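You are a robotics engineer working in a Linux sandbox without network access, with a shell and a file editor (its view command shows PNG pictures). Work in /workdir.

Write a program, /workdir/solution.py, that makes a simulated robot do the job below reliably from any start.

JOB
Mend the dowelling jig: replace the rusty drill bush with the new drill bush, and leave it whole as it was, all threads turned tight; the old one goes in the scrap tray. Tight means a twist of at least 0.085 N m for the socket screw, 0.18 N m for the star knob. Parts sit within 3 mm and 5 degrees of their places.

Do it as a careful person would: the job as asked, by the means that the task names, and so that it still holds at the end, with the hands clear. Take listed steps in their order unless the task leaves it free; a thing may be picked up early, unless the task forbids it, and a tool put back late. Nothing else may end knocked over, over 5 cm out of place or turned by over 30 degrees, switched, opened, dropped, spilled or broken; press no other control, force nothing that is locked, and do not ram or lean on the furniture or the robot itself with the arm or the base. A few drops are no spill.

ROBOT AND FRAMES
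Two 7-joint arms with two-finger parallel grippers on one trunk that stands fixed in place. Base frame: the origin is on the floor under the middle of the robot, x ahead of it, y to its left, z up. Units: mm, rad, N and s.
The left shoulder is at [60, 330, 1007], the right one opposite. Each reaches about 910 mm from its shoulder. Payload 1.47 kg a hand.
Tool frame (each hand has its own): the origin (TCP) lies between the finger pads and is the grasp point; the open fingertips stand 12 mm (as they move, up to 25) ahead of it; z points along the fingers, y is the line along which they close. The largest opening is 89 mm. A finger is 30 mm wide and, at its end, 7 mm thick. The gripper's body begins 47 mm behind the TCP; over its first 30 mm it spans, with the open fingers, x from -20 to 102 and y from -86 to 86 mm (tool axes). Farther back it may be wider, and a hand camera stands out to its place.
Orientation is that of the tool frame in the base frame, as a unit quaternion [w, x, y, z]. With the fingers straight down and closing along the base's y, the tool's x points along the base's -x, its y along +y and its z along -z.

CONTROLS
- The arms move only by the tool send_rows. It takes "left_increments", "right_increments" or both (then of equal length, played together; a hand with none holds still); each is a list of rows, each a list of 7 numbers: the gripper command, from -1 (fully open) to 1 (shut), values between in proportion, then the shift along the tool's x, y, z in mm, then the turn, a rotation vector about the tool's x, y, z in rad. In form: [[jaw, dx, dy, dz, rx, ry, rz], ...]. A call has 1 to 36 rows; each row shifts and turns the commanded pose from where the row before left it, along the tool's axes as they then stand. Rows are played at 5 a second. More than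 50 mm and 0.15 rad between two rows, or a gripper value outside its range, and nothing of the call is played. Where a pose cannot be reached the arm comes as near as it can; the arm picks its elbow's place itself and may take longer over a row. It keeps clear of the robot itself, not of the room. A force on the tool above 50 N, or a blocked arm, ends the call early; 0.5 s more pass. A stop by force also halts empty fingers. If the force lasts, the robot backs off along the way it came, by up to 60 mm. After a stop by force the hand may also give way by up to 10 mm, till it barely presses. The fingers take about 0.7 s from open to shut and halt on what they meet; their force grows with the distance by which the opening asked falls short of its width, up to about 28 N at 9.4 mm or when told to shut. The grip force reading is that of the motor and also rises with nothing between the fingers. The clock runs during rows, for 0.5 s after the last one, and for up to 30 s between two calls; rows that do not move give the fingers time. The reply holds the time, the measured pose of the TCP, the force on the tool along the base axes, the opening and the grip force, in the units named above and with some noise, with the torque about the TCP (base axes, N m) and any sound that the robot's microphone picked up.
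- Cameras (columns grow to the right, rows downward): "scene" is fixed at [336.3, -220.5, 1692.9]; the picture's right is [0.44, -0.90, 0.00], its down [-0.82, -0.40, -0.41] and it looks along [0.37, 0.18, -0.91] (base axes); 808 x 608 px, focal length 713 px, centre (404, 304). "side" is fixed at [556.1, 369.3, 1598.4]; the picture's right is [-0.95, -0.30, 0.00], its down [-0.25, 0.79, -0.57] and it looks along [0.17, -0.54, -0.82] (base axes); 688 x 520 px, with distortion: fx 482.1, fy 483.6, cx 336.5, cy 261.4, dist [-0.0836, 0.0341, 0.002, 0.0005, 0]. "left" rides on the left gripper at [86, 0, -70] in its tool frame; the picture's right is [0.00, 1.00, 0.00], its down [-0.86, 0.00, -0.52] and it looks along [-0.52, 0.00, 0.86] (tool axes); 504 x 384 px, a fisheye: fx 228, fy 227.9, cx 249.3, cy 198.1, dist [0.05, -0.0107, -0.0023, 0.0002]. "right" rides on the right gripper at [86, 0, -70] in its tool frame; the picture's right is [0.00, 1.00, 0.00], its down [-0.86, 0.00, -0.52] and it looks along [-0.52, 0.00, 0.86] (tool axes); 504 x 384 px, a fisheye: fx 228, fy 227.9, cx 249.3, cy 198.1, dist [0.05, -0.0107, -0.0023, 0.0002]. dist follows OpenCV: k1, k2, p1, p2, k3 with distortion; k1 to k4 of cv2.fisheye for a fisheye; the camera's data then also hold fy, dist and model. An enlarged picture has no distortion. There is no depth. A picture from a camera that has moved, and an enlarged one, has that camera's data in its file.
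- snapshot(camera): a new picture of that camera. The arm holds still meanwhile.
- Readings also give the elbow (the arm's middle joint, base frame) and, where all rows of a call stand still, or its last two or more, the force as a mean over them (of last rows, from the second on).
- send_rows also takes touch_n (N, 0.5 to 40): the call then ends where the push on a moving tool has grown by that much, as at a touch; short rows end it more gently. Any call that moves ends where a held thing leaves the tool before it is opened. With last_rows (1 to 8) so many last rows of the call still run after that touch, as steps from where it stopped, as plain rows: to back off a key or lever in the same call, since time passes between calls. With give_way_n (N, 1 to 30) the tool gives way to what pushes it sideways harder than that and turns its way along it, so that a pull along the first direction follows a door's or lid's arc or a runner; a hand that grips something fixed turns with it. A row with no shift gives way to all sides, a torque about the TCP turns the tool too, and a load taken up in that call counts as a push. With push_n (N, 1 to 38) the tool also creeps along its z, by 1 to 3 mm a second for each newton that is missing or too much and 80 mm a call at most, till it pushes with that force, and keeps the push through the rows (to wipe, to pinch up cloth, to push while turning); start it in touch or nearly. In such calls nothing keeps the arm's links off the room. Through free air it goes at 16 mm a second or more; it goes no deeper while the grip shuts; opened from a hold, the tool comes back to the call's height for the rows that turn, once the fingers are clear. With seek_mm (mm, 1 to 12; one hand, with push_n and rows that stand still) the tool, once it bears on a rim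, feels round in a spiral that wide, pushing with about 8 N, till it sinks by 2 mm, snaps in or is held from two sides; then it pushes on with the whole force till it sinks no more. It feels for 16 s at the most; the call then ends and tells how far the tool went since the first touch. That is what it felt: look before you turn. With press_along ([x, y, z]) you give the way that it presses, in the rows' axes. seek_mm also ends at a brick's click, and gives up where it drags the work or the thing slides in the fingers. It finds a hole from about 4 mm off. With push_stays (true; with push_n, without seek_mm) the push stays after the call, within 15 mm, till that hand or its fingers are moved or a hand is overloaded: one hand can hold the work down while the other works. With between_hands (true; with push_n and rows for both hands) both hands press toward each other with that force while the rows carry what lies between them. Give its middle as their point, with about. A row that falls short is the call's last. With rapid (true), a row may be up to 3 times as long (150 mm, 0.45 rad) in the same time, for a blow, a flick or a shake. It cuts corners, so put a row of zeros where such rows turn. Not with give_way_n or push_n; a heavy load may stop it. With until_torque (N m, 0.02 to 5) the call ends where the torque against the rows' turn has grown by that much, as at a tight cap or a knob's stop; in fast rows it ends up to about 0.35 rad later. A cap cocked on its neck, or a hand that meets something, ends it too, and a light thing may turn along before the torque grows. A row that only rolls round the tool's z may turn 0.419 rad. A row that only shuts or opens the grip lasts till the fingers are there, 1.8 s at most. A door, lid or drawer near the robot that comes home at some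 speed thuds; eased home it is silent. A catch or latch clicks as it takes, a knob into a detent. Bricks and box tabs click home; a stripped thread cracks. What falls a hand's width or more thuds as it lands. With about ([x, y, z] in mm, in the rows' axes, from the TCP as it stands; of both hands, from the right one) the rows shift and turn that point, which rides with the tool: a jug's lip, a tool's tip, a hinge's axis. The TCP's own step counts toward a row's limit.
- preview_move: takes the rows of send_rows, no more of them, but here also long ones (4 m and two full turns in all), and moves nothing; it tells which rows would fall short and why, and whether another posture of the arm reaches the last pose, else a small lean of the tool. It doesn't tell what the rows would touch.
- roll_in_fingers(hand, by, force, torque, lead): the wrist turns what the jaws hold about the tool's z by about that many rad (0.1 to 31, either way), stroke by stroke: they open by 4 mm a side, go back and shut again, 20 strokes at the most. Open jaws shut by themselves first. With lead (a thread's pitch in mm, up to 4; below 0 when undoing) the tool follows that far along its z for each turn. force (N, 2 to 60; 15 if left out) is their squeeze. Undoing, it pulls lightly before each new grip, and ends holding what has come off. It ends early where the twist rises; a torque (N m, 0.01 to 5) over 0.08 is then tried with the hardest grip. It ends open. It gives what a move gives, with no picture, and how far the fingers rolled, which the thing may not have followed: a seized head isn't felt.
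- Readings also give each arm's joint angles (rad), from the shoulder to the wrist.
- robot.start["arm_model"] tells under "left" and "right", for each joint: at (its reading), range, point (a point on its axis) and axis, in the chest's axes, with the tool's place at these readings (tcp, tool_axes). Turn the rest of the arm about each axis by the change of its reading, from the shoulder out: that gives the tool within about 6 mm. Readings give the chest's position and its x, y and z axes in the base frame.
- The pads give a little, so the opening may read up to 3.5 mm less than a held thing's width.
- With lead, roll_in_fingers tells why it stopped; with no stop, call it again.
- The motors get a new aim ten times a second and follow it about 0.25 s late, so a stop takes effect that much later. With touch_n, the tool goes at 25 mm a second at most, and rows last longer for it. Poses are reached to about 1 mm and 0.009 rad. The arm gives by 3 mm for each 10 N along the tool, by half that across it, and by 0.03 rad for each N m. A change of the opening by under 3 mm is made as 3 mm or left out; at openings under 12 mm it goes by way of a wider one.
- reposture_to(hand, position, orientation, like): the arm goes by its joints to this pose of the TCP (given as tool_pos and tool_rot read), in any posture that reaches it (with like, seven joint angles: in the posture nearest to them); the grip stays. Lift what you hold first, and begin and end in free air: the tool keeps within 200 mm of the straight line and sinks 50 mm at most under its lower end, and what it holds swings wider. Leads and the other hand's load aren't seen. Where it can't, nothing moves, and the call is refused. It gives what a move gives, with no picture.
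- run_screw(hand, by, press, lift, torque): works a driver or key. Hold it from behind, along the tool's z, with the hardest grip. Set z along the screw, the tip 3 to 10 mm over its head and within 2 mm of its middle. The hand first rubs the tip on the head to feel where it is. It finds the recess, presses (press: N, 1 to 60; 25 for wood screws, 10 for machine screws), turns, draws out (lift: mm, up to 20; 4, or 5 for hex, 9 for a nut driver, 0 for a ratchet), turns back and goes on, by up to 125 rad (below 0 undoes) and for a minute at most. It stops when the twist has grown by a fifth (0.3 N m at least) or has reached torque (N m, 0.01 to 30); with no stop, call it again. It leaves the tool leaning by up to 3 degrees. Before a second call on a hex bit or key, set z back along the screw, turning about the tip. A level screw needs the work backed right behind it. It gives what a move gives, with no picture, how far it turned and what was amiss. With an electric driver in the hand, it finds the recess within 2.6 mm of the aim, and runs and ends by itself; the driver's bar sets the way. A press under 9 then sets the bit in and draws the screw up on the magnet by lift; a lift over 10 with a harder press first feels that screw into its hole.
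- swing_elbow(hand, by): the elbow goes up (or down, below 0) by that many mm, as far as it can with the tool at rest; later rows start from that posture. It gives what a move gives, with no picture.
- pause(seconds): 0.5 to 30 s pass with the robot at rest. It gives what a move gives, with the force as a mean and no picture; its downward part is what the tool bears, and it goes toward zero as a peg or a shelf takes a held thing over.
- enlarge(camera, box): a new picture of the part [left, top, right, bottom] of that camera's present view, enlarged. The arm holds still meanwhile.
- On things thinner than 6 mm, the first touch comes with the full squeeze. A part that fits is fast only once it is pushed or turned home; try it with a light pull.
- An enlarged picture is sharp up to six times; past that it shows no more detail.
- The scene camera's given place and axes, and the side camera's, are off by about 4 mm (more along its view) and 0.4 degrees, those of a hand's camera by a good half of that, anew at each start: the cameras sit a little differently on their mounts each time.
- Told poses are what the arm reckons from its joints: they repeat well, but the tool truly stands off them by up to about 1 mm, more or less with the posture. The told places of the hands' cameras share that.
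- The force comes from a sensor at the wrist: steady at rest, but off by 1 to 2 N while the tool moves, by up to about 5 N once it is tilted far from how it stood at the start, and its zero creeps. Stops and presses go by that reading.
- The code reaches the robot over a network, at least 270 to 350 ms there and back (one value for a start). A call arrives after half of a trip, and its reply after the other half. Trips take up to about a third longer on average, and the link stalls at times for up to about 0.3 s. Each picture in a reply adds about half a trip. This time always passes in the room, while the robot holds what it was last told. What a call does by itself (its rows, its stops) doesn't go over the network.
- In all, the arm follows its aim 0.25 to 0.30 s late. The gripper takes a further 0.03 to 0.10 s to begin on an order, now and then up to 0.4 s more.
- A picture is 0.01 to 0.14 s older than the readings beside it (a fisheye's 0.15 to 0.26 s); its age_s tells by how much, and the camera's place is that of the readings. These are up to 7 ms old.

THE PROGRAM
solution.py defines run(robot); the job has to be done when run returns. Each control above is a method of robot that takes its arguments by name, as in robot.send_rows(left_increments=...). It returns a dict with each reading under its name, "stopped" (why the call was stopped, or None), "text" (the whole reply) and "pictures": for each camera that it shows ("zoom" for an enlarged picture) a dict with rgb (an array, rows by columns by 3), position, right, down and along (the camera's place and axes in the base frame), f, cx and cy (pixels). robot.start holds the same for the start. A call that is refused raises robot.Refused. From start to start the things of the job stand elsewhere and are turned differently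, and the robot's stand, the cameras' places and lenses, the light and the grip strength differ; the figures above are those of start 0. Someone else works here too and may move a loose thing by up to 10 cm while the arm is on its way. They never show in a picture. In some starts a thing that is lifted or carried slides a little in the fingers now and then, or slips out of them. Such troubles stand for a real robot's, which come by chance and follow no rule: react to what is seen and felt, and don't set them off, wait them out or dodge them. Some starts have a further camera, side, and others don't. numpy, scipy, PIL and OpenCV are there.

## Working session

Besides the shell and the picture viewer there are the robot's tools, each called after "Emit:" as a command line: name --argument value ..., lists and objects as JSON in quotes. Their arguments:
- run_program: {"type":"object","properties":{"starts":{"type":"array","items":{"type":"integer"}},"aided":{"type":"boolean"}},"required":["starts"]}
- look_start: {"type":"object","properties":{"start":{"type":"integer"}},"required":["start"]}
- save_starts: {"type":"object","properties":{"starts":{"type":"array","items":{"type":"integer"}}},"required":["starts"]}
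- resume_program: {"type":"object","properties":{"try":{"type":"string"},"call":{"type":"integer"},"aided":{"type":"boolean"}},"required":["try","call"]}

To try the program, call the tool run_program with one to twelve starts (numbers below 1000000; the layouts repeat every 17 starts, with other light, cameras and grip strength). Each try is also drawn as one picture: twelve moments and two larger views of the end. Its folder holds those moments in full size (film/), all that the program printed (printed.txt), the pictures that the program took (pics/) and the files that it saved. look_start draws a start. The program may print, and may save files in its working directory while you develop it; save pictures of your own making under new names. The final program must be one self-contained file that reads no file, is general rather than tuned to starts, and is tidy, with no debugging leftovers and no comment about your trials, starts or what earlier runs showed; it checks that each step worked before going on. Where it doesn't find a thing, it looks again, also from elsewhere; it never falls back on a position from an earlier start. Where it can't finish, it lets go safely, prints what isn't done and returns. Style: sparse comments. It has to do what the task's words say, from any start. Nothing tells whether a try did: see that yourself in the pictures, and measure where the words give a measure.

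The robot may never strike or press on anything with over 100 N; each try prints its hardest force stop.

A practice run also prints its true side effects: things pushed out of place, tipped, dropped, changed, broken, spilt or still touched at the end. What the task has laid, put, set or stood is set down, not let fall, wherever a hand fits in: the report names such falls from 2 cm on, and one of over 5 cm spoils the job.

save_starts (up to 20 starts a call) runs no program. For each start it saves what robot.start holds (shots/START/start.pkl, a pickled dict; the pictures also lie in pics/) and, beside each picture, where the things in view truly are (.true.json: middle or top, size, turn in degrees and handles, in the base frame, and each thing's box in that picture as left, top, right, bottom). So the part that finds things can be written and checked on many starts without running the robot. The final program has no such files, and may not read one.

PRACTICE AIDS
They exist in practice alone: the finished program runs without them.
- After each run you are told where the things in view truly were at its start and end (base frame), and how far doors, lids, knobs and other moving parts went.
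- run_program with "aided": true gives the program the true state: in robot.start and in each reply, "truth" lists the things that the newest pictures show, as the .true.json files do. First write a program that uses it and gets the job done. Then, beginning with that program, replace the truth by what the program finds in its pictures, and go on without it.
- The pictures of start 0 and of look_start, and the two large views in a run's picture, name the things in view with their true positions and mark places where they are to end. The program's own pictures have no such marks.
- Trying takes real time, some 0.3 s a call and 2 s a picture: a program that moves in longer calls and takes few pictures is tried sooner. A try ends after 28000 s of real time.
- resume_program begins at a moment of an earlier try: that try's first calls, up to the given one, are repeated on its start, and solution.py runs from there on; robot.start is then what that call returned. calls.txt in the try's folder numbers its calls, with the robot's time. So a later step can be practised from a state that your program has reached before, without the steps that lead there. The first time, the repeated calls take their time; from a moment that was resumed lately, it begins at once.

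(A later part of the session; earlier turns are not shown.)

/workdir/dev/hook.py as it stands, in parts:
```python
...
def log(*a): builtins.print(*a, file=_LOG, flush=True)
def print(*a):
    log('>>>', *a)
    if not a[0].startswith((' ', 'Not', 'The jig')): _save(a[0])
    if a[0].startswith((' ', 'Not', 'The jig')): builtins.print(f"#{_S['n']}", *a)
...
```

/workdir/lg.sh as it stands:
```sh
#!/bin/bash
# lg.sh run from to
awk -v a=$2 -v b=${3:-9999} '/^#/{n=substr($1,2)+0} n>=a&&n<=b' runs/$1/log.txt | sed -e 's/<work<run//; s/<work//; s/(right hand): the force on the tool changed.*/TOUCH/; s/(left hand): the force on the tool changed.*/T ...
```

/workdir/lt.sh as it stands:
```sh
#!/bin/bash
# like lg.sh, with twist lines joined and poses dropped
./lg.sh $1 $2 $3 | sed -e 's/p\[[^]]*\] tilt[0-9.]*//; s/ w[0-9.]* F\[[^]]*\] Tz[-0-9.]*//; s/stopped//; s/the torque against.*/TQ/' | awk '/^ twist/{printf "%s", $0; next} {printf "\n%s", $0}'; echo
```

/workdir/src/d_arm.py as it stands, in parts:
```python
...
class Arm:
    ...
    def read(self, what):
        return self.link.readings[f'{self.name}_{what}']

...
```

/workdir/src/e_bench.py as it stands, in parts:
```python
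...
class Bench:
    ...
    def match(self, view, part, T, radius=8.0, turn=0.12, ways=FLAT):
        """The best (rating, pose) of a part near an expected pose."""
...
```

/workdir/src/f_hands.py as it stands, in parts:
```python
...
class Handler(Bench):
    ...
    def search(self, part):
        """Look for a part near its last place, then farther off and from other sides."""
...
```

```bash
cd /workdir && for s in 5 8 10 13; do echo == $s; grep -E "r drag<|l drag<" runs/024_start$s/log.txt | sed -e 's/<work<run//; s/<work//; s/(right hand): the force on the tool changed.*/TOUCH/' | cut -c1-170; done; python3 - <<'E'
import re,glob
for f in sorted(glob.glob('runs/02[34]_*/log.txt')):
    L=open(f).read().split('\n'); out=[]
    prev=None
    for i,l in enumerate(L):
        m=re.match(r'#(\d+) \d+s r (\S+) x(\d+).*?p\[([^]]*)\]',l)
        if not m: continue
        z=float(m[4].split()[2])
        if m[2].startswith('is_free') and m[3]=='4':
            ld=re.search(r'load \[([^]]*)\]',L[i+1])[1].split()[2]
            out.append(f"{m[2].split('<')[1][:5]}{m[2].split('<')[2][:6]} {z-prev:+.1f}/{ld}")
        prev=z
    print(f, ' | '.join(out))
E
```

```text
== 5
#32 153s r drag<arrange<level x8 {'touch_n': 13} p[ 706.4 -142.8  789.7] tilt0.3 r -1.24 w56.2 F[ 2.9 -0.1 -0.1] Tz0.26 
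== 8
#32 154s r drag<arrange<level x22 {'touch_n': 13} p[607.8 -72.6 790.6] tilt0.5 r -0.63 w56.0 F[-0.3  3.2  0.2] Tz0.17 
#584 1384s r drag<return_jig x11 {'touch_n': 13} p[652.    4.5 790.1] tilt0.0 r -0.54 w56.0 F[ 2.6  3.  -0.1] Tz0.07 stopped in row 3 TOUCH
#595 1415s r drag<return_jig x12 {'touch_n': 13} p[662.7  40.4 789.3] tilt0.6 r -0.43 w56.0 F[ 0.8  3.5 -0.2] Tz0.03 stopped in row 10 TOUCH
#606 1446s r drag<return_jig x12 {'touch_n': 13} p[617.3 -24.5 789.6] tilt0.3 r -0.46 w56.0 F[2.9 2.7 0. ] Tz0.05 stopped in row 4 TOUCH
== 10
#32 144s r drag<arrange<level x13 {'touch_n': 13} p[ 633.1 -215.   790.3] tilt0.5 r 0.79 w56.1 F[-2.7 -4.4  1.3] Tz-0.01 
#571 1332s r drag<return_jig x13 {'touch_n': 13} p[ 625.1 -218.2  789.7] tilt0.3 r 1.17 w56.1 F[ 1.6  1.8 -0. ] Tz0.33 
== 13
#32 148s r drag<arrange<level x8 {'touch_n': 13} p[683.2 -54.3 790.5] tilt0.4 r -1.07 w56.1 F[-0.5 -4.   0.9] Tz0.15 
runs/023_start0/log.txt undoremove +0.2/-6.5 | undoremove +0.1/-5.5 | undoremove +3.4/-0.2 | startfit_kn +0.2/-4.9
runs/023_start3/log.txt undoremove +0.1/-5.5 | undoremove -0.1/-5.5 | undoremove +1.7/-0.5 | startfit_kn -0.1/-8.
runs/023_start9/log.txt undoremove +0.5/-5.8 | undoremove +0.0/-5.8 | undoremove +2.6/-0.4 | startfit_kn +0.5/-5.9
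runs/024_start1/log.txt undoremove +0.1/-6.5 | undoremove +0.1/-6.9 | undoremove +3.0/-0.2 | undofree_s +0.2/-5. | undofree_s +2.7/0. | undofree_s +1.4/-4.9 | undofree_s +0.8/-5.6 | undofree_s +0.0/-4. | undofree_s +1.0/-5.3 | undofree_s +3.1/-0.3
runs/024_start10/log.txt undoremove +0.2/-2.4 | undoremove +0.1/-6.9 | undoremove +2.6/-0.3 | undofree_s -0.3/-3.2 | undofree_s +3.3/-0.3 | undofree_s +0.0/-3.1 | undofree_s +2.9/-0.2 | startwork +1.3/-5. | startwork +0.5/-4.7 | startfit_kn +0.3/-5.4
runs/024_start13/log.txt undoremove +0.1/-6.1 | undoremove +0.3/-6.9 | undoremove +3.1/-0.3 | undofree_s +1.0/-4.4 | undofree_s +0.7/-3.6 | undofree_s +3.0/-0.2 | undofree_s +0.7/-5.5 | undofree_s +1.0/-4.3 | undofree_s +2.8/0.5 | startwork +1.9/-3.6 | startwork +0.9/-5.6 | startfit_kn +0.3/-5.2
runs/024_start15/log.txt undoremove +0.0/-3.8 | undoremove +0.1/-3.3 | undoremove +3.4/0.1 | undofree_s +0.8/-6.1 | undofree_s +0.9/-4.7 | undofree_s +3.1/0. | undofree_s +0.5/-5.2 | undofree_s +0.0/-4.1 | undofree_s +2.0/-0.5 | startwork +0.8/-4.9 | startwork +0.9/-4.9 | startfit_kn +0.5/-2.6
runs/024_start2/log.txt undoremove +0.1/-5.7 | undoremove +0.1/-2.5 | undoremove +3.5/0.1 | undofree_s +0.0/-3.8 | undofree_s +2.0/-0.4 | undofree_s +0.0/-3.4 | undofree_s +2.0/-0.6 | startwork +0.7/-5.4 | startwork +0.6/-4.5 | startfit_kn +0.3/-5.3
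runs/024_start5/log.txt undoremove +0.0/-4.9 | undoremove +0.1/-5.9 | undoremove +3.1/-0.3 | undofree_s +0.0/-1.9 | undofree_s +0.2/-4. | undofree_s +2.3/-0.3
runs/024_start6/log.txt undoremove +0.3/-6.3 | undoremove +0.1/-4.4 | undoremove +2.6/-0.2 | undofree_s +0.5/-4.8 | undofree_s +3.0/-0.4 | undofree_s +1.2/-5.5 | undofree_s +2.8/-0.1 | startwork +0.7/-4.7 | startwork +0.1/-4.4 | startfit_kn +0.3/-5.
runs/024_start8/log.txt undoremove +0.2/-8. | undoremove +0.1/-6.7 | undoremove +3.0/-0.2 | undofree_s +0.2/-3.8 | undofree_s +2.7/-0.1 | undofree_s +0.0/-4.6 | undofree_s +2.8/-0.2 | startwork +0.8/-4.6 | startwork +1.0/-5.6 | startfit_kn +0.1/-3.8
```

```bash
cd /workdir && for s in 2 6; do echo == $s; n=$(grep -n "level the plate" runs/024_start$s/log.txt | head -1 | cut -d: -f1); a=$(tail -n +$n runs/024_start$s/log.txt | grep -m1 '^#' | cut -d' ' -f1 | tr -d '#'); W=200 ./lt.sh 024_start$s $a 9999 | grep -E "roll<|>>>|press<" | grep -v "enter\|leave" | cut -c1-140; done
```

```text
== 2
#351 947s r roll<stroke<snug x20 {'until_torque': 0.04}  r 2.79  twist 0.009 load [-1.1 -2. 0.6]
#355 957s r roll<stroke<snug x20 {'until_torque': 0.04}  r 0.62 row 11 (right hand): the torque grew by the amount asked; the commanded pose
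#356 959s r roll<snug x3  r 0.71  twist 0.054 load [-0.8 -0.4 0.3]
#360 968s r roll<snug x11  r 0.02  twist -0.008 load [-1.2 0.2 0.2]
>>> turn the first screw home
#370 989s r roll<stroke<snug x20 {'until_torque': 0.04}  r 2.81  twist -0.008 load [-0.1 -1.5 0.2]
#374 1001s r roll<stroke<snug x20 {'until_torque': 0.04}  r 2.22 row 19 (right hand): the torque grew by the amount asked; the commanded pos
#375 1003s r roll<snug x3  r 2.31  twist 0.037 load [-0.1 -1.1 0.4]
>>> turn the second screw home
#385 1022s r roll<stroke<snug x20 {'until_torque': 0.04}  r -0.18 row 6 (right hand): the torque grew by the amount asked; the commanded pos
#386 1023s r roll<snug x3  r -0.08  twist 0.001 load [ 0.6 -1.2 0.2]
#390 1030s r roll<stroke<snug x20 {'until_torque': 0.04}  r -0.74 row 4 (right hand): the torque grew by the amount asked; the commanded pos
#391 1031s r roll<snug x3  r -0.65  twist 0.028 load [-0.1 -0.5 0.4]
#395 1037s r roll<stroke<snug x20 {'until_torque': 0.04}  r -1.16 row 2 (right hand): the torque grew by the amount asked; the commanded pos
#396 1039s r roll<snug x3  r -1.06  twist 0.014 load [ 0.8 -0.2 0.1]
#399 1043s r roll<stroke<snug x20 {'until_torque': 0.04}  r -1.17 row 2 (right hand): the torque grew by the amount asked; the commanded pos
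#400 1045s r roll<snug x3  r -1.08  twist 0.016 load [ 0.6 0. -0.3]
#403 1049s r roll<stroke<snug x20 {'until_torque': 0.04}  r -0.79 row 3 (right hand): the torque grew by the amount asked; the commanded pos
#404 1051s r roll<snug x3  r -0.69  twist 0.021 load [-0.1 0.1 -0.3]
#407 1056s r roll<stroke<snug x20 {'until_torque': 0.04}  r -1.17 row 2 (right hand): the torque grew by the amount asked; the commanded pos
#408 1057s r roll<snug x3  r -1.08  twist 0.013 load [ 1. 0. -0.3]
>>> tighten the first screw
#442 1120s r roll<tighten<tighten x3  r -1.61  twist 0.131 load [-1. -1.2 4.1] depth 3.80 miss [-0.51 0.15]
#443 1121s r roll<tighten<tighten x1  r -1.58  twist 0.172 load [-1.9 -1.4 4.9] depth 3.80 miss [-0.76 0.17]
>>> tighten the second screw
#463 1154s r roll<tighten<tighten x3  r -1.70  twist 0.021 load [-0.9 0.1 5.3] depth 3.80 miss [-0.44 -0.04]
#464 1156s r roll<tighten<tighten x3  r -1.52  twist 0.072 load [-0.5 0.1 5.3] depth 3.90 miss [-0.71 0.07]
#465 1157s r roll<tighten<tighten x2  r -1.42  twist 0.101 load [-0.8 -0.1 5.4] depth 3.90 miss [-0.56 -0.09]
#466 1158s r roll<tighten<tighten x1  r -1.36  twist 0.102 load [-0.6 0.4 5.4] depth 3.90 miss [-0.7 0.11]
#467 1160s r roll<tighten<tighten x1  r -1.30  twist 0.101 load [-0.8 -0.1 5.5] depth 3.90 miss [-0.55 0.09]
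#468 1161s r roll<tighten<tighten x1  r -1.24  twist 0.121 load [-0.6 0.2 5.6] depth 3.90 miss [-0.71 0.01]
#469 1162s r roll<tighten<tighten x1  r -1.21  twist 0.131 load [-0.6 0.1 5.4] depth 3.90 miss [-0.52 0.02]
#470 1163s r roll<tighten<tighten x1  r -1.18  twist 0.121 load [-0.3 0.2 5.5] depth 3.90 miss [-0.49 0.14]
#471 1164s r roll<tighten<tighten x1  r -1.15  twist 0.141 load [-1. -0.1 5.6] depth 3.90 miss [-0.49 0.17]
>>> put the key back
>>> fit the stop bar
>>> fit and tighten the knob
#521 1268s r roll<stroke<start_knob<fit_knob x14 {'push_n': 3, 'until_torque': 0.1}  r 2.80  twist 0.035 load [1.1 0.3 2.1]
#522 1270s r press<start_knob<fit_knob x5 {'push_n': 1}  r 2.80 
#528 1284s r roll<stroke<fit_knob x14 {'until_torque': 0.08}  r 2.80  twist -0.020 load [-0. -0.5 -0. ]
#531 1294s r roll<stroke<fit_knob x14 {'until_torque': 0.08}  r 2.80  twist -0.000 load [-0.4 -0.2 0.1]
#534 1304s r roll<stroke<fit_knob x14 {'until_torque': 0.08}  r 2.80  twist -0.020 load [-0.2 -1.1 -0.5]
#537 1314s r roll<stroke<fit_knob x14 {'until_torque': 0.08}  r 2.80  twist -0.030 load [-0.4 -0.2 0.3]
#540 1324s r roll<stroke<fit_knob x14 {'until_torque': 0.08}  r 2.79  twist 0.030 load [-0.6 -0.4 2.4]
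#544 1336s r roll<stroke<fit_knob x14 {'until_torque': 0.08}  r 2.80  twist 0.030 load [ 0.4 3.2 -0.7]
#547 1343s r roll<stroke<fit_knob x14 {'until_torque': 0.08}  r -1.46 row 4 (right hand): the torque grew by the amount asked; the commanded
#548 1345s r press<fit_knob x5 {'push_n': 14}  r -1.46 
#550 1348s r roll<tighten<fit_knob x4  r -1.22  twist 0.070 load [-4.4 0. 12.7]
#551 1350s r roll<tighten<fit_knob x4  r -0.97  twist 0.201 load [-6. -0.4 12.5]
#552 1351s r roll<tighten<fit_knob x2  r -0.89  twist 0.200 load [-6. -0.5 12.5]
#553 1352s r roll<tighten<fit_knob x2  r -0.80  twist 0.201 load [-5.6 -0.9 12.4]
#554 1354s r roll<tighten<fit_knob x2  r -0.71  twist 0.262 load [-5.6 0.3 12.7]
#555 1356s r press<fit_knob x5 {'push_n': 1}  r -0.71 
>>> slide the jig back
>>> take the hands away
>>> The jig is mended.
== 6
#339 930s r roll<stroke<snug x20 {'until_torque': 0.04}  r -1.40 row 9 (right hand): the torque grew by the amount asked; the commanded pose
#340 931s r roll<snug x3  r -1.31  twist -0.009 load [-1.2 0.7 0.3]
#344 943s r roll<stroke<snug x20 {'until_torque': 0.04}  r 1.21  twist -0.002 load [ 1.1 1.6 -0.1]
#348 956s r roll<stroke<snug x21 {'until_torque': 0.04}  r 0.22 row 17 (right hand): the torque grew by the amount asked; the commanded pose
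#349 957s r roll<snug x3  r 0.31  twist 0.005 load [0.3 0.7 0.2]
#353 966s r roll<stroke<snug x21 {'until_torque': 0.04}  r -2.60 row 3 (right hand): the torque grew by the amount asked; the commanded pose
#354 967s r roll<snug x3  r -2.50  twist 0.022 load [-0.3 -1.3 0. ]
#357 972s r roll<stroke<snug x20 {'until_torque': 0.04}  r -2.52 row 3 (right hand): the torque grew by the amount asked; the commanded pose
#358 974s r roll<snug x3  r -2.42  twist 0.054 load [-0.5 -0.8 0.1]
#362 984s r roll<snug x11  r -1.60  twist -0.008 load [-0.6 -2. 0.6]
>>> turn the first screw home
#372 1002s r roll<stroke<snug x21 {'until_torque': 0.04}  r -0.96 row 10 (right hand): the torque grew by the amount asked; the commanded po
#373 1004s r roll<snug x3  r -0.86  twist -0.005 load [ 0.7 -0. -0.1]
#376 1015s r roll<stroke<snug x21 {'until_torque': 0.04}  r 1.33  twist 0.014 load [-0.3 -1.1 -0.3]
#379 1022s r roll<stroke<snug x20 {'until_torque': 0.04}  r -2.37 row 3 (right hand): the torque grew by the amount asked; the commanded pos
#380 1024s r roll<snug x3  r -2.28  twist 0.067 load [ 0.8 0.2 -0. ]
>>> turn the second screw home
#391 1043s r roll<stroke<snug x20 {'until_torque': 0.04}  r -2.36 row 3 (right hand): the torque grew by the amount asked; the commanded pos
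#392 1044s r roll<snug x3  r -2.26  twist 0.014 load [-0.3 -0.9 0.1]
#396 1050s r roll<stroke<snug x20 {'until_torque': 0.04}  r -2.69 row 2 (right hand): the torque grew by the amount asked; the commanded pos
#397 1052s r roll<snug x3  r -2.60  twist 0.014 load [-0.5 -0.8 0.1]
#400 1057s r roll<stroke<snug x20 {'until_torque': 0.04}  r -2.44 row 3 (right hand): the torque grew by the amount asked; the commanded pos
#401 1058s r roll<snug x3  r -2.34  twist 0.067 load [-0.6 -0.1 0.4]
>>> tighten the first screw
#434 1126s r roll<tighten<tighten x3  r -1.11  twist 0.022 load [-2.1 -1.1 7.1] depth 3.59 miss [-0.53 0.73]
#435 1127s r roll<tighten<tighten x3  r -0.94  twist 0.279 load [-0.1 -1.2 6.1] depth 3.60 miss [-0.01 1.45]
>>> tighten the second screw
#474 1190s r roll<tighten<tighten x3  r -1.14  twist 0.123 load [-1.8 -1.6 8.2] depth 3.68 miss [-0.51 0.43]
#475 1191s r roll<tighten<tighten x1  r -1.12  twist 0.122 load [-1.3 -1.4 6.3] depth 3.68 miss [-0.56 0.29]
#476 1192s r roll<tighten<tighten x1  r -1.09  twist 0.141 load [-0.8 -1.4 5.9] depth 3.59 miss [-0.48 0.36]
>>> put the key back
>>> fit the stop bar
>>> fit and tighten the knob
#524 1298s r roll<stroke<start_knob<fit_knob x14 {'push_n': 3, 'until_torque': 0.1}  r 2.80  twist -0.027 load [ 2.4 -0.4 2.6]
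#525 1300s r press<start_knob<fit_knob x5 {'push_n': 1}  r 2.80 
#531 1314s r roll<stroke<fit_knob x14 {'until_torque': 0.08}  r 2.81  twist 0.030 load [-0.2 -2. 2.8]
#535 1326s r roll<stroke<fit_knob x14 {'until_torque': 0.08}  r 2.80  twist 0.030 load [-0.3 -2.8 -0.1]
#538 1337s r roll<stroke<fit_knob x14 {'until_torque': 0.08}  r 2.80  twist 0.010 load [-0.9 -2.6 2.4]
#541 1346s r roll<stroke<fit_knob x14 {'until_torque': 0.08}  r 0.41 row 9 (right hand): the torque grew by the amount asked; the commanded 
#542 1348s r press<fit_knob x5 {'push_n': 14}  r 0.41 
#544 1351s r roll<tighten<fit_knob x4  r 0.66  twist 0.011 load [-5. -2.7 13.6]
#545 1353s r roll<tighten<fit_knob x4  r 0.91  twist 0.020 load [-4.6 -2.6 12.8]
#546 1354s r roll<tighten<fit_knob x4  r 1.16  twist 0.030 load [-2.1 -0.9 11.8]
#547 1356s r roll<tighten<fit_knob x4  r 1.41  twist 0.020 load [-2.9 -0.5 12.2]
#548 1358s r roll<tighten<fit_knob x4  r 1.66  twist 0.009 load [-2. -0.5 12.2]
#549 1360s r roll<tighten<fit_knob x4  r 1.91  twist 0.020 load [-3.2 -1.4 12.7]
#550 1361s r roll<tighten<fit_knob x4  r 2.16  twist 0.030 load [-3.2 -0.9 12.9]
#551 1363s r roll<tighten<fit_knob x4  r 2.40  twist 0.020 load [-3.4 -1.3 12.6]
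#552 1365s r roll<tighten<fit_knob x4  r 2.65  twist 0.020 load [-3.3 -0.6 12.7]
#553 1367s r roll<tighten<fit_knob x4  r 2.90  twist 0.020 load [-2.2 -0.6 11.6]
#554 1368s r press<fit_knob x5 {'push_n': 1}  r 2.90 
#558 1380s r roll<stroke<fit_knob x13 {'until_torque': 0.08}  r 2.80  twist 0.031 load [-1.6 -0.3 2.3]
#561 1390s r roll<stroke<fit_knob x14 {'until_torque': 0.08}  r 2.80  twist -0.020 load [0. 0.9 2.3]
#565 1399s r roll<stroke<fit_knob x14 {'until_torque': 0.08}  r -1.78 row 3 (right hand): the torque grew by the amount asked; the commanded
#566 1401s r press<fit_knob x5 {'push_n': 14}  r -1.78 
#568 1404s r roll<tighten<fit_knob x4  r -1.53  twist 0.101 load [-5.2 -2.4 13.6]
#569 1406s r roll<tighten<fit_knob x3  r -1.30  twist 0.150 load [-5.4 -2.2 13.9]
#570 1407s r roll<tighten<fit_knob x3  r -1.13  twist 0.190 load [-4.4 -2.2 12.1]
#571 1408s r roll<tighten<fit_knob x2  r -1.03  twist 0.210 load [-4.4 -2.2 12.2]
#572 1410s r roll<tighten<fit_knob x1  r -0.96  twist 0.270 load [-4.2 -2. 12. ]
#573 1412s r press<fit_knob x5 {'push_n': 1}  r -0.95 
>>> slide the jig back
>>> take the hands away
>>> The jig is mended.
```

```bash
cd /workdir && grep -l "left the fingers\|sits badly" runs/*/log.txt; grep -B3 -h "left the fingers" runs/*/log.txt | sed -e 's/<work<run//; s/<work//' | cut -c1-200; echo; grep -h "inspect\[" runs/02[34]*/log.txt | awk '{ $1=""; print }' | cut -c1-130 | grep -v "hex key" | head -50
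```

```text
runs/014_start2/log.txt
runs/016_start8/log.txt
runs/024_start1/log.txt
runs/024_start13/log.txt
#41 191s l feel<approach<take<fetch x5 {'touch_n': 4.0} p[832.5 159.3 773.4] tilt22.5 q7 1.38 r 1.52 w24.1 F[ 0.2  0.  -0.1] Tz0.02 
#42 193s l shut<take<fetch x1  p[833.5 160.3 777. ] tilt22.7 q7 1.38 r 1.52 w12.3 F[0.  0.1 1.5] Tz0.0 
#43 194s l travel<go<put<fetch x27  p[832.3 160.  776.3] tilt22.5 q7 1.37 r 1.52 w0.0 F[0.2 0.  0. ] Tz0.01 stopped in row 1 (left hand): the held thing left the tool; the commanded pose is now the me
>>>   the new bush left the fingers
--
   !! heard: thud
#112 336s r feel<approach<take<fetch x5 {'touch_n': 4.0} p[571.5  53.7 971.6] tilt3.0 r -0.01 w39.1 F[ 0.1 -0.1 -0.1] Tz0.02 
#113 337s r shut<take<fetch<remove_knob x1  p[571.4  53.8 971.6] tilt3.0 r -0.01 w0.0 F[ 0.   0.1 -0. ] Tz0.03 
>>>   the star knob left the fingers
--
#212 587s r shut<take<lift_off x1  p[ 621.  -168.7  806.1] tilt5.8 r -1.03 w52.0 F[-0.2 -0.1  0.2] Tz0.0 
#213 588s r move<lift_off x1  p[ 618.6 -167.7  806.5] tilt0.0 r -1.01 w52.0 F[-0.3 -0.3  0.2] Tz0.01 
#214 590s r draw_out<lift_off x10 {'touch_n': 6} p[ 619.5 -167.9  823.9] tilt0.2 r -1.01 w41.6 F[-0.2 -0.3 -0.1] Tz0.0 stopped in row 5 (right hand): the held thing left the tool; the commanded pose i
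>>>   the keeper plate left the fingers
--
#208 579s r draw_out<lift_off x10 {'touch_n': 6} p[678.4 -96.1 844.9] tilt0.3 r -1.15 w52.1 F[-0.2 -0.6 -3. ] Tz0.03 
#209 585s r travel<go<put<lift_off x10 {'touch_n': 8} p[597.9 -48.6 790.7] tilt0.4 r -1.04 w52.1 F[ 0.3 -0.5 -1.9] Tz0.02 
#210 586s r feel<put<lift_off x13 {'touch_n': 3} p[598.1 -48.5 790.7] tilt0.4 r -1.04 w0.0 F[ 0.7 -0.3 -0.5] Tz0.01 stopped in row 1 (right hand): the held thing left the tool; the commanded pose is n
>>>   the keeper plate left the fingers
--
#240 676s r feel<approach<take<bring x3 {'touch_n': 4.0} p[597.6  99.3 807. ] tilt0.4 r -0.01 w21.4 F[ 0.3 -0.4 -0.9] Tz0.02 
#241 677s r shut<take<bring<install x1  p[597.6  99.3 807.1] tilt0.3 r -0.01 w13.5 F[ 0.3 -0.5 -0.9] Tz0.02 
#242 679s r travel<go<aim<insert x10 {'touch_n': 8} p[600.2  89.3 814.9] tilt0.4 r -0.00 w0.0 F[ 0.1 -0.2 -1. ] Tz0.02 stopped in row 3 (right hand): the held thing left the tool; the commanded pose i
>>>   the new bush left the fingers

 stop bar 0.98 off [-0.69 0.14 32.84] moved [-0.67 0.09 0.24] turn [-0.1 0.2 -0. ] c[631.1 -74.7 838.7] yaw -42.5 tilt 0.6 | err [
 star knob 0.88 off [ 0.55 0.28 31.32] moved [ 0.6 0.41 -0.88] turn [-1.1 1.9 0.2] c[674.8 -97.8 842.9] yaw 46.7 tilt 1.8 | err [-
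 stop bar 0.99 off [-0.06 0.08 32.3 ] moved [-0.38 0.08 -0.1 ] turn [-0.8 0.1 -0. ] c[ 648.2 -192.5 839.3] yaw -142.4 tilt 0.9 | e
 star knob 0.85 off [-0.14 -0.47 32.09] moved [ 0.37 -0.42 -0.31] turn [1.5 1.4 0.2] c[ 691.7 -186. 843.5] yaw 37.7 tilt 2.0 | err
 stop bar 0.99 off [ 0.5 -0.04 33.04] moved [-0.06 -0.02 0.24] turn [ 0.1 -0.4 0.1] c[ 618.6 -211.6 837.5] yaw -96.8 tilt 0.5 | er
 star knob 0.82 off [ 0.08 -0.31 32.68] moved [ 0.14 -0.3 -0.02] turn [1.5 0.5 0.2] c[ 646.1 -195.1 841.9] yaw 38.5 tilt 1.8 | err
 new bush 0.94 off [-1.05 -0.26 58.46] moved [-0.79 -0.17 1.06] turn [ 0.6 1. -2.2] c[ 643.4 -261.9 811.8] yaw -0.5 tilt 1.6 | err
 keeper plate 0.85 off [ 0. 0.16 23.85] moved [-0.42 0.18 -0.35] turn [-0.1 0. -0.1] c[ 608.1 -198.5 840.4] yaw -32.3 tilt 0.0 | e
 stop bar 0.99 off [-0.71 0.25 32.53] moved [-1.1 0.21 0.12] turn [-0.4 0.1 -0.3] c[ 652.6 -207. 838.8] yaw -32.9 tilt 0.3 | err [
 star knob 0.92 off [ 1.16 0.02 31.93] moved [ 0.68 0.06 -0.97] turn [0.6 1.5 0.3] c[ 695.8 -235.6 842.7] yaw 26.0 tilt 1.6 | err 
 new bush 0.87 off [ 0.65 -0.09 56.87] moved [ 0.26 -0.02 -0.83] turn [-0.1 -0.4 -1.4] c[ 644.7 -102.5 814.6] yaw -17.0 tilt 0.3 |
 keeper plate 0.87 off [-0.71 -0.21 25.59] moved [-0.49 -0.21 0.49] turn [-0.1 0.1 0.2] c[ 673.3 -166.2 840. ] yaw -93.6 tilt 0.1 
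 stop bar 0.99 off [-0.24 -0.22 32.08] moved [ 0. -0.23 0.28] turn [-0. 0. 0.3] c[ 693.6 -123.5 839.4] yaw -94.5 tilt 0.2 | err [-
 star knob 0.88 off [ 1.3 -0.07 32.93] moved [ 0.61 -0.13 -0.27] turn [-0. 2.3 -0.2] c[ 719. -107. 842.4] yaw 41.4 tilt 2.2 | err 
 new bush 0.83 off [ 0.3 -0.29 57.04] moved [ 0.06 -0.27 -0.15] turn [ 0.5 0.1 -1.7] c[ 602.1 -142.2 813.1] yaw -35.3 tilt 0.7 | e
 keeper plate 0.91 off [ 0.53 -0.03 24.91] moved [-0.02 -0.02 0.01] turn [ 0.2 -0.2 0.1] c[607.9 -67.1 840.4] yaw -66.8 tilt 0.2 |
 stop bar 0.98 off [ 0.47 -0.07 32.24] moved [-0.06 -0.09 0.05] turn [ 0.7 -0.4 0.1] c[ 640.9 -101.8 838.9] yaw -67.3 tilt 0.8 | e
 star knob 0.78 off [-0.87 -0. 32.94] moved [-0.82 0.03 0.94] turn [-0.6 0.4 0.5] c[ 675.4 -136. 841.4] yaw 36.2 tilt 0.8 | err [ 
 new bush 0.83 off [-0.31 -0.47 57.92] moved [ 0.08 -0.23 -0.38] turn [ 0.3 0.1 -0.5] c[ 674.8 -225.4 813.3] yaw 20.0 tilt 0.6 | e
 keeper plate 0.95 off [ 0.54 -0.12 24.61] moved [ 0. -0.12 -0.19] turn [-0.1 0. -0. ] c[ 650.5 -159.6 840.6] yaw -40.2 tilt 0.1 |
 stop bar 0.99 off [-0.03 -0.16 31.88] moved [ 0.02 -0.18 -0.52] turn [0.4 0.1 0.2] c[ 693.6 -174.3 839.4] yaw -40.5 tilt 0.4 | er
 star knob 0.85 off [ 0.47 0.22 32.23] moved [ 0.08 0.23 -0.47] turn [-1.1 0.3 0.7] c[ 735.4 -201.8 842.7] yaw 33.7 tilt 1.2 | err
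 keeper plate 0.80 off [ 0.08 -0.36 23.49] moved [ 0.01 -0.37 -0.34] turn [ 1.1 0.1 -0. ] c[ 739. -304. 798.] yaw -154.7 tilt 1.1 
 keeper plate 0.77 off [ 0.08 -0.32 23.54] moved [0. 0.04 0.05] turn [-0.1 0. -0. ] c[ 740.7 -305.4 797.3] yaw -155.1 tilt 0.8 | e
 keeper plate 0.80 off [ 0.08 -0.33 23.52] moved [ 0. -0.01 -0.02] turn [-0.3 0. 0. ] c[ 741.5 -307.3 795.7] yaw -155.0 tilt 1.0 |
 new bush 0.85 off [ 0.14 -0.62 59.13] moved [-0.78 -0.59 0.83] turn [ 1.1 0.5 -1.5] c[ 598.8 -151.6 812.3] yaw -60.7 tilt 1.5 | e
 keeper plate 0.90 off [-0.13 -0.01 24.55] moved [-0.68 -0.02 -0.05] turn [0.2 0.1 0. ] c[ 594.2 -226.4 840.1] yaw -122.4 tilt 0.2
 stop bar 1.00 off [-0.88 -0.08 31.12] moved [-0.34 -0.11 -0.67] turn [0.3 0.5 0.3] c[ 629.2 -196.5 839.8] yaw -125.2 tilt 0.7 | e
 star knob 0.84 off [-0.32 0.08 32.63] moved [-0.68 0.07 -0.17] turn [-0.3 1.7 0.5] c[ 667. -185. 841.9] yaw 39.1 tilt 1.5 | err [
 new bush 0.88 off [ 0.37 -0.35 58.9 ] moved [-0.47 -0.33 0.9 ] turn [1. 0.7 0.4] c[595.3 -23.1 812.9] yaw -58.4 tilt 1.0 | err [-
 keeper plate 0.84 off [-0.18 0.2 25. ] moved [-0.47 0.21 0.4 ] turn [ 0.3 -0.3 0.1] c[595. -97.4 840.1] yaw -118.1 tilt 0.4 | err
 stop bar 1.00 off [-1.4 0.37 32.02] moved [-1.16 0.3 -0.37] turn [ 0.2 -0.3 -0.6] c[632. -67. 838.6] yaw -117.8 tilt 0.3 | err [-
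 star knob 0.87 off [-1.52 0.17 32.88] moved [-0.95 0.17 0.59] turn [0.5 0.1 0.1] c[668.7 -50.1 840.9] yaw 46.4 tilt 0.6 | err [ 0
```

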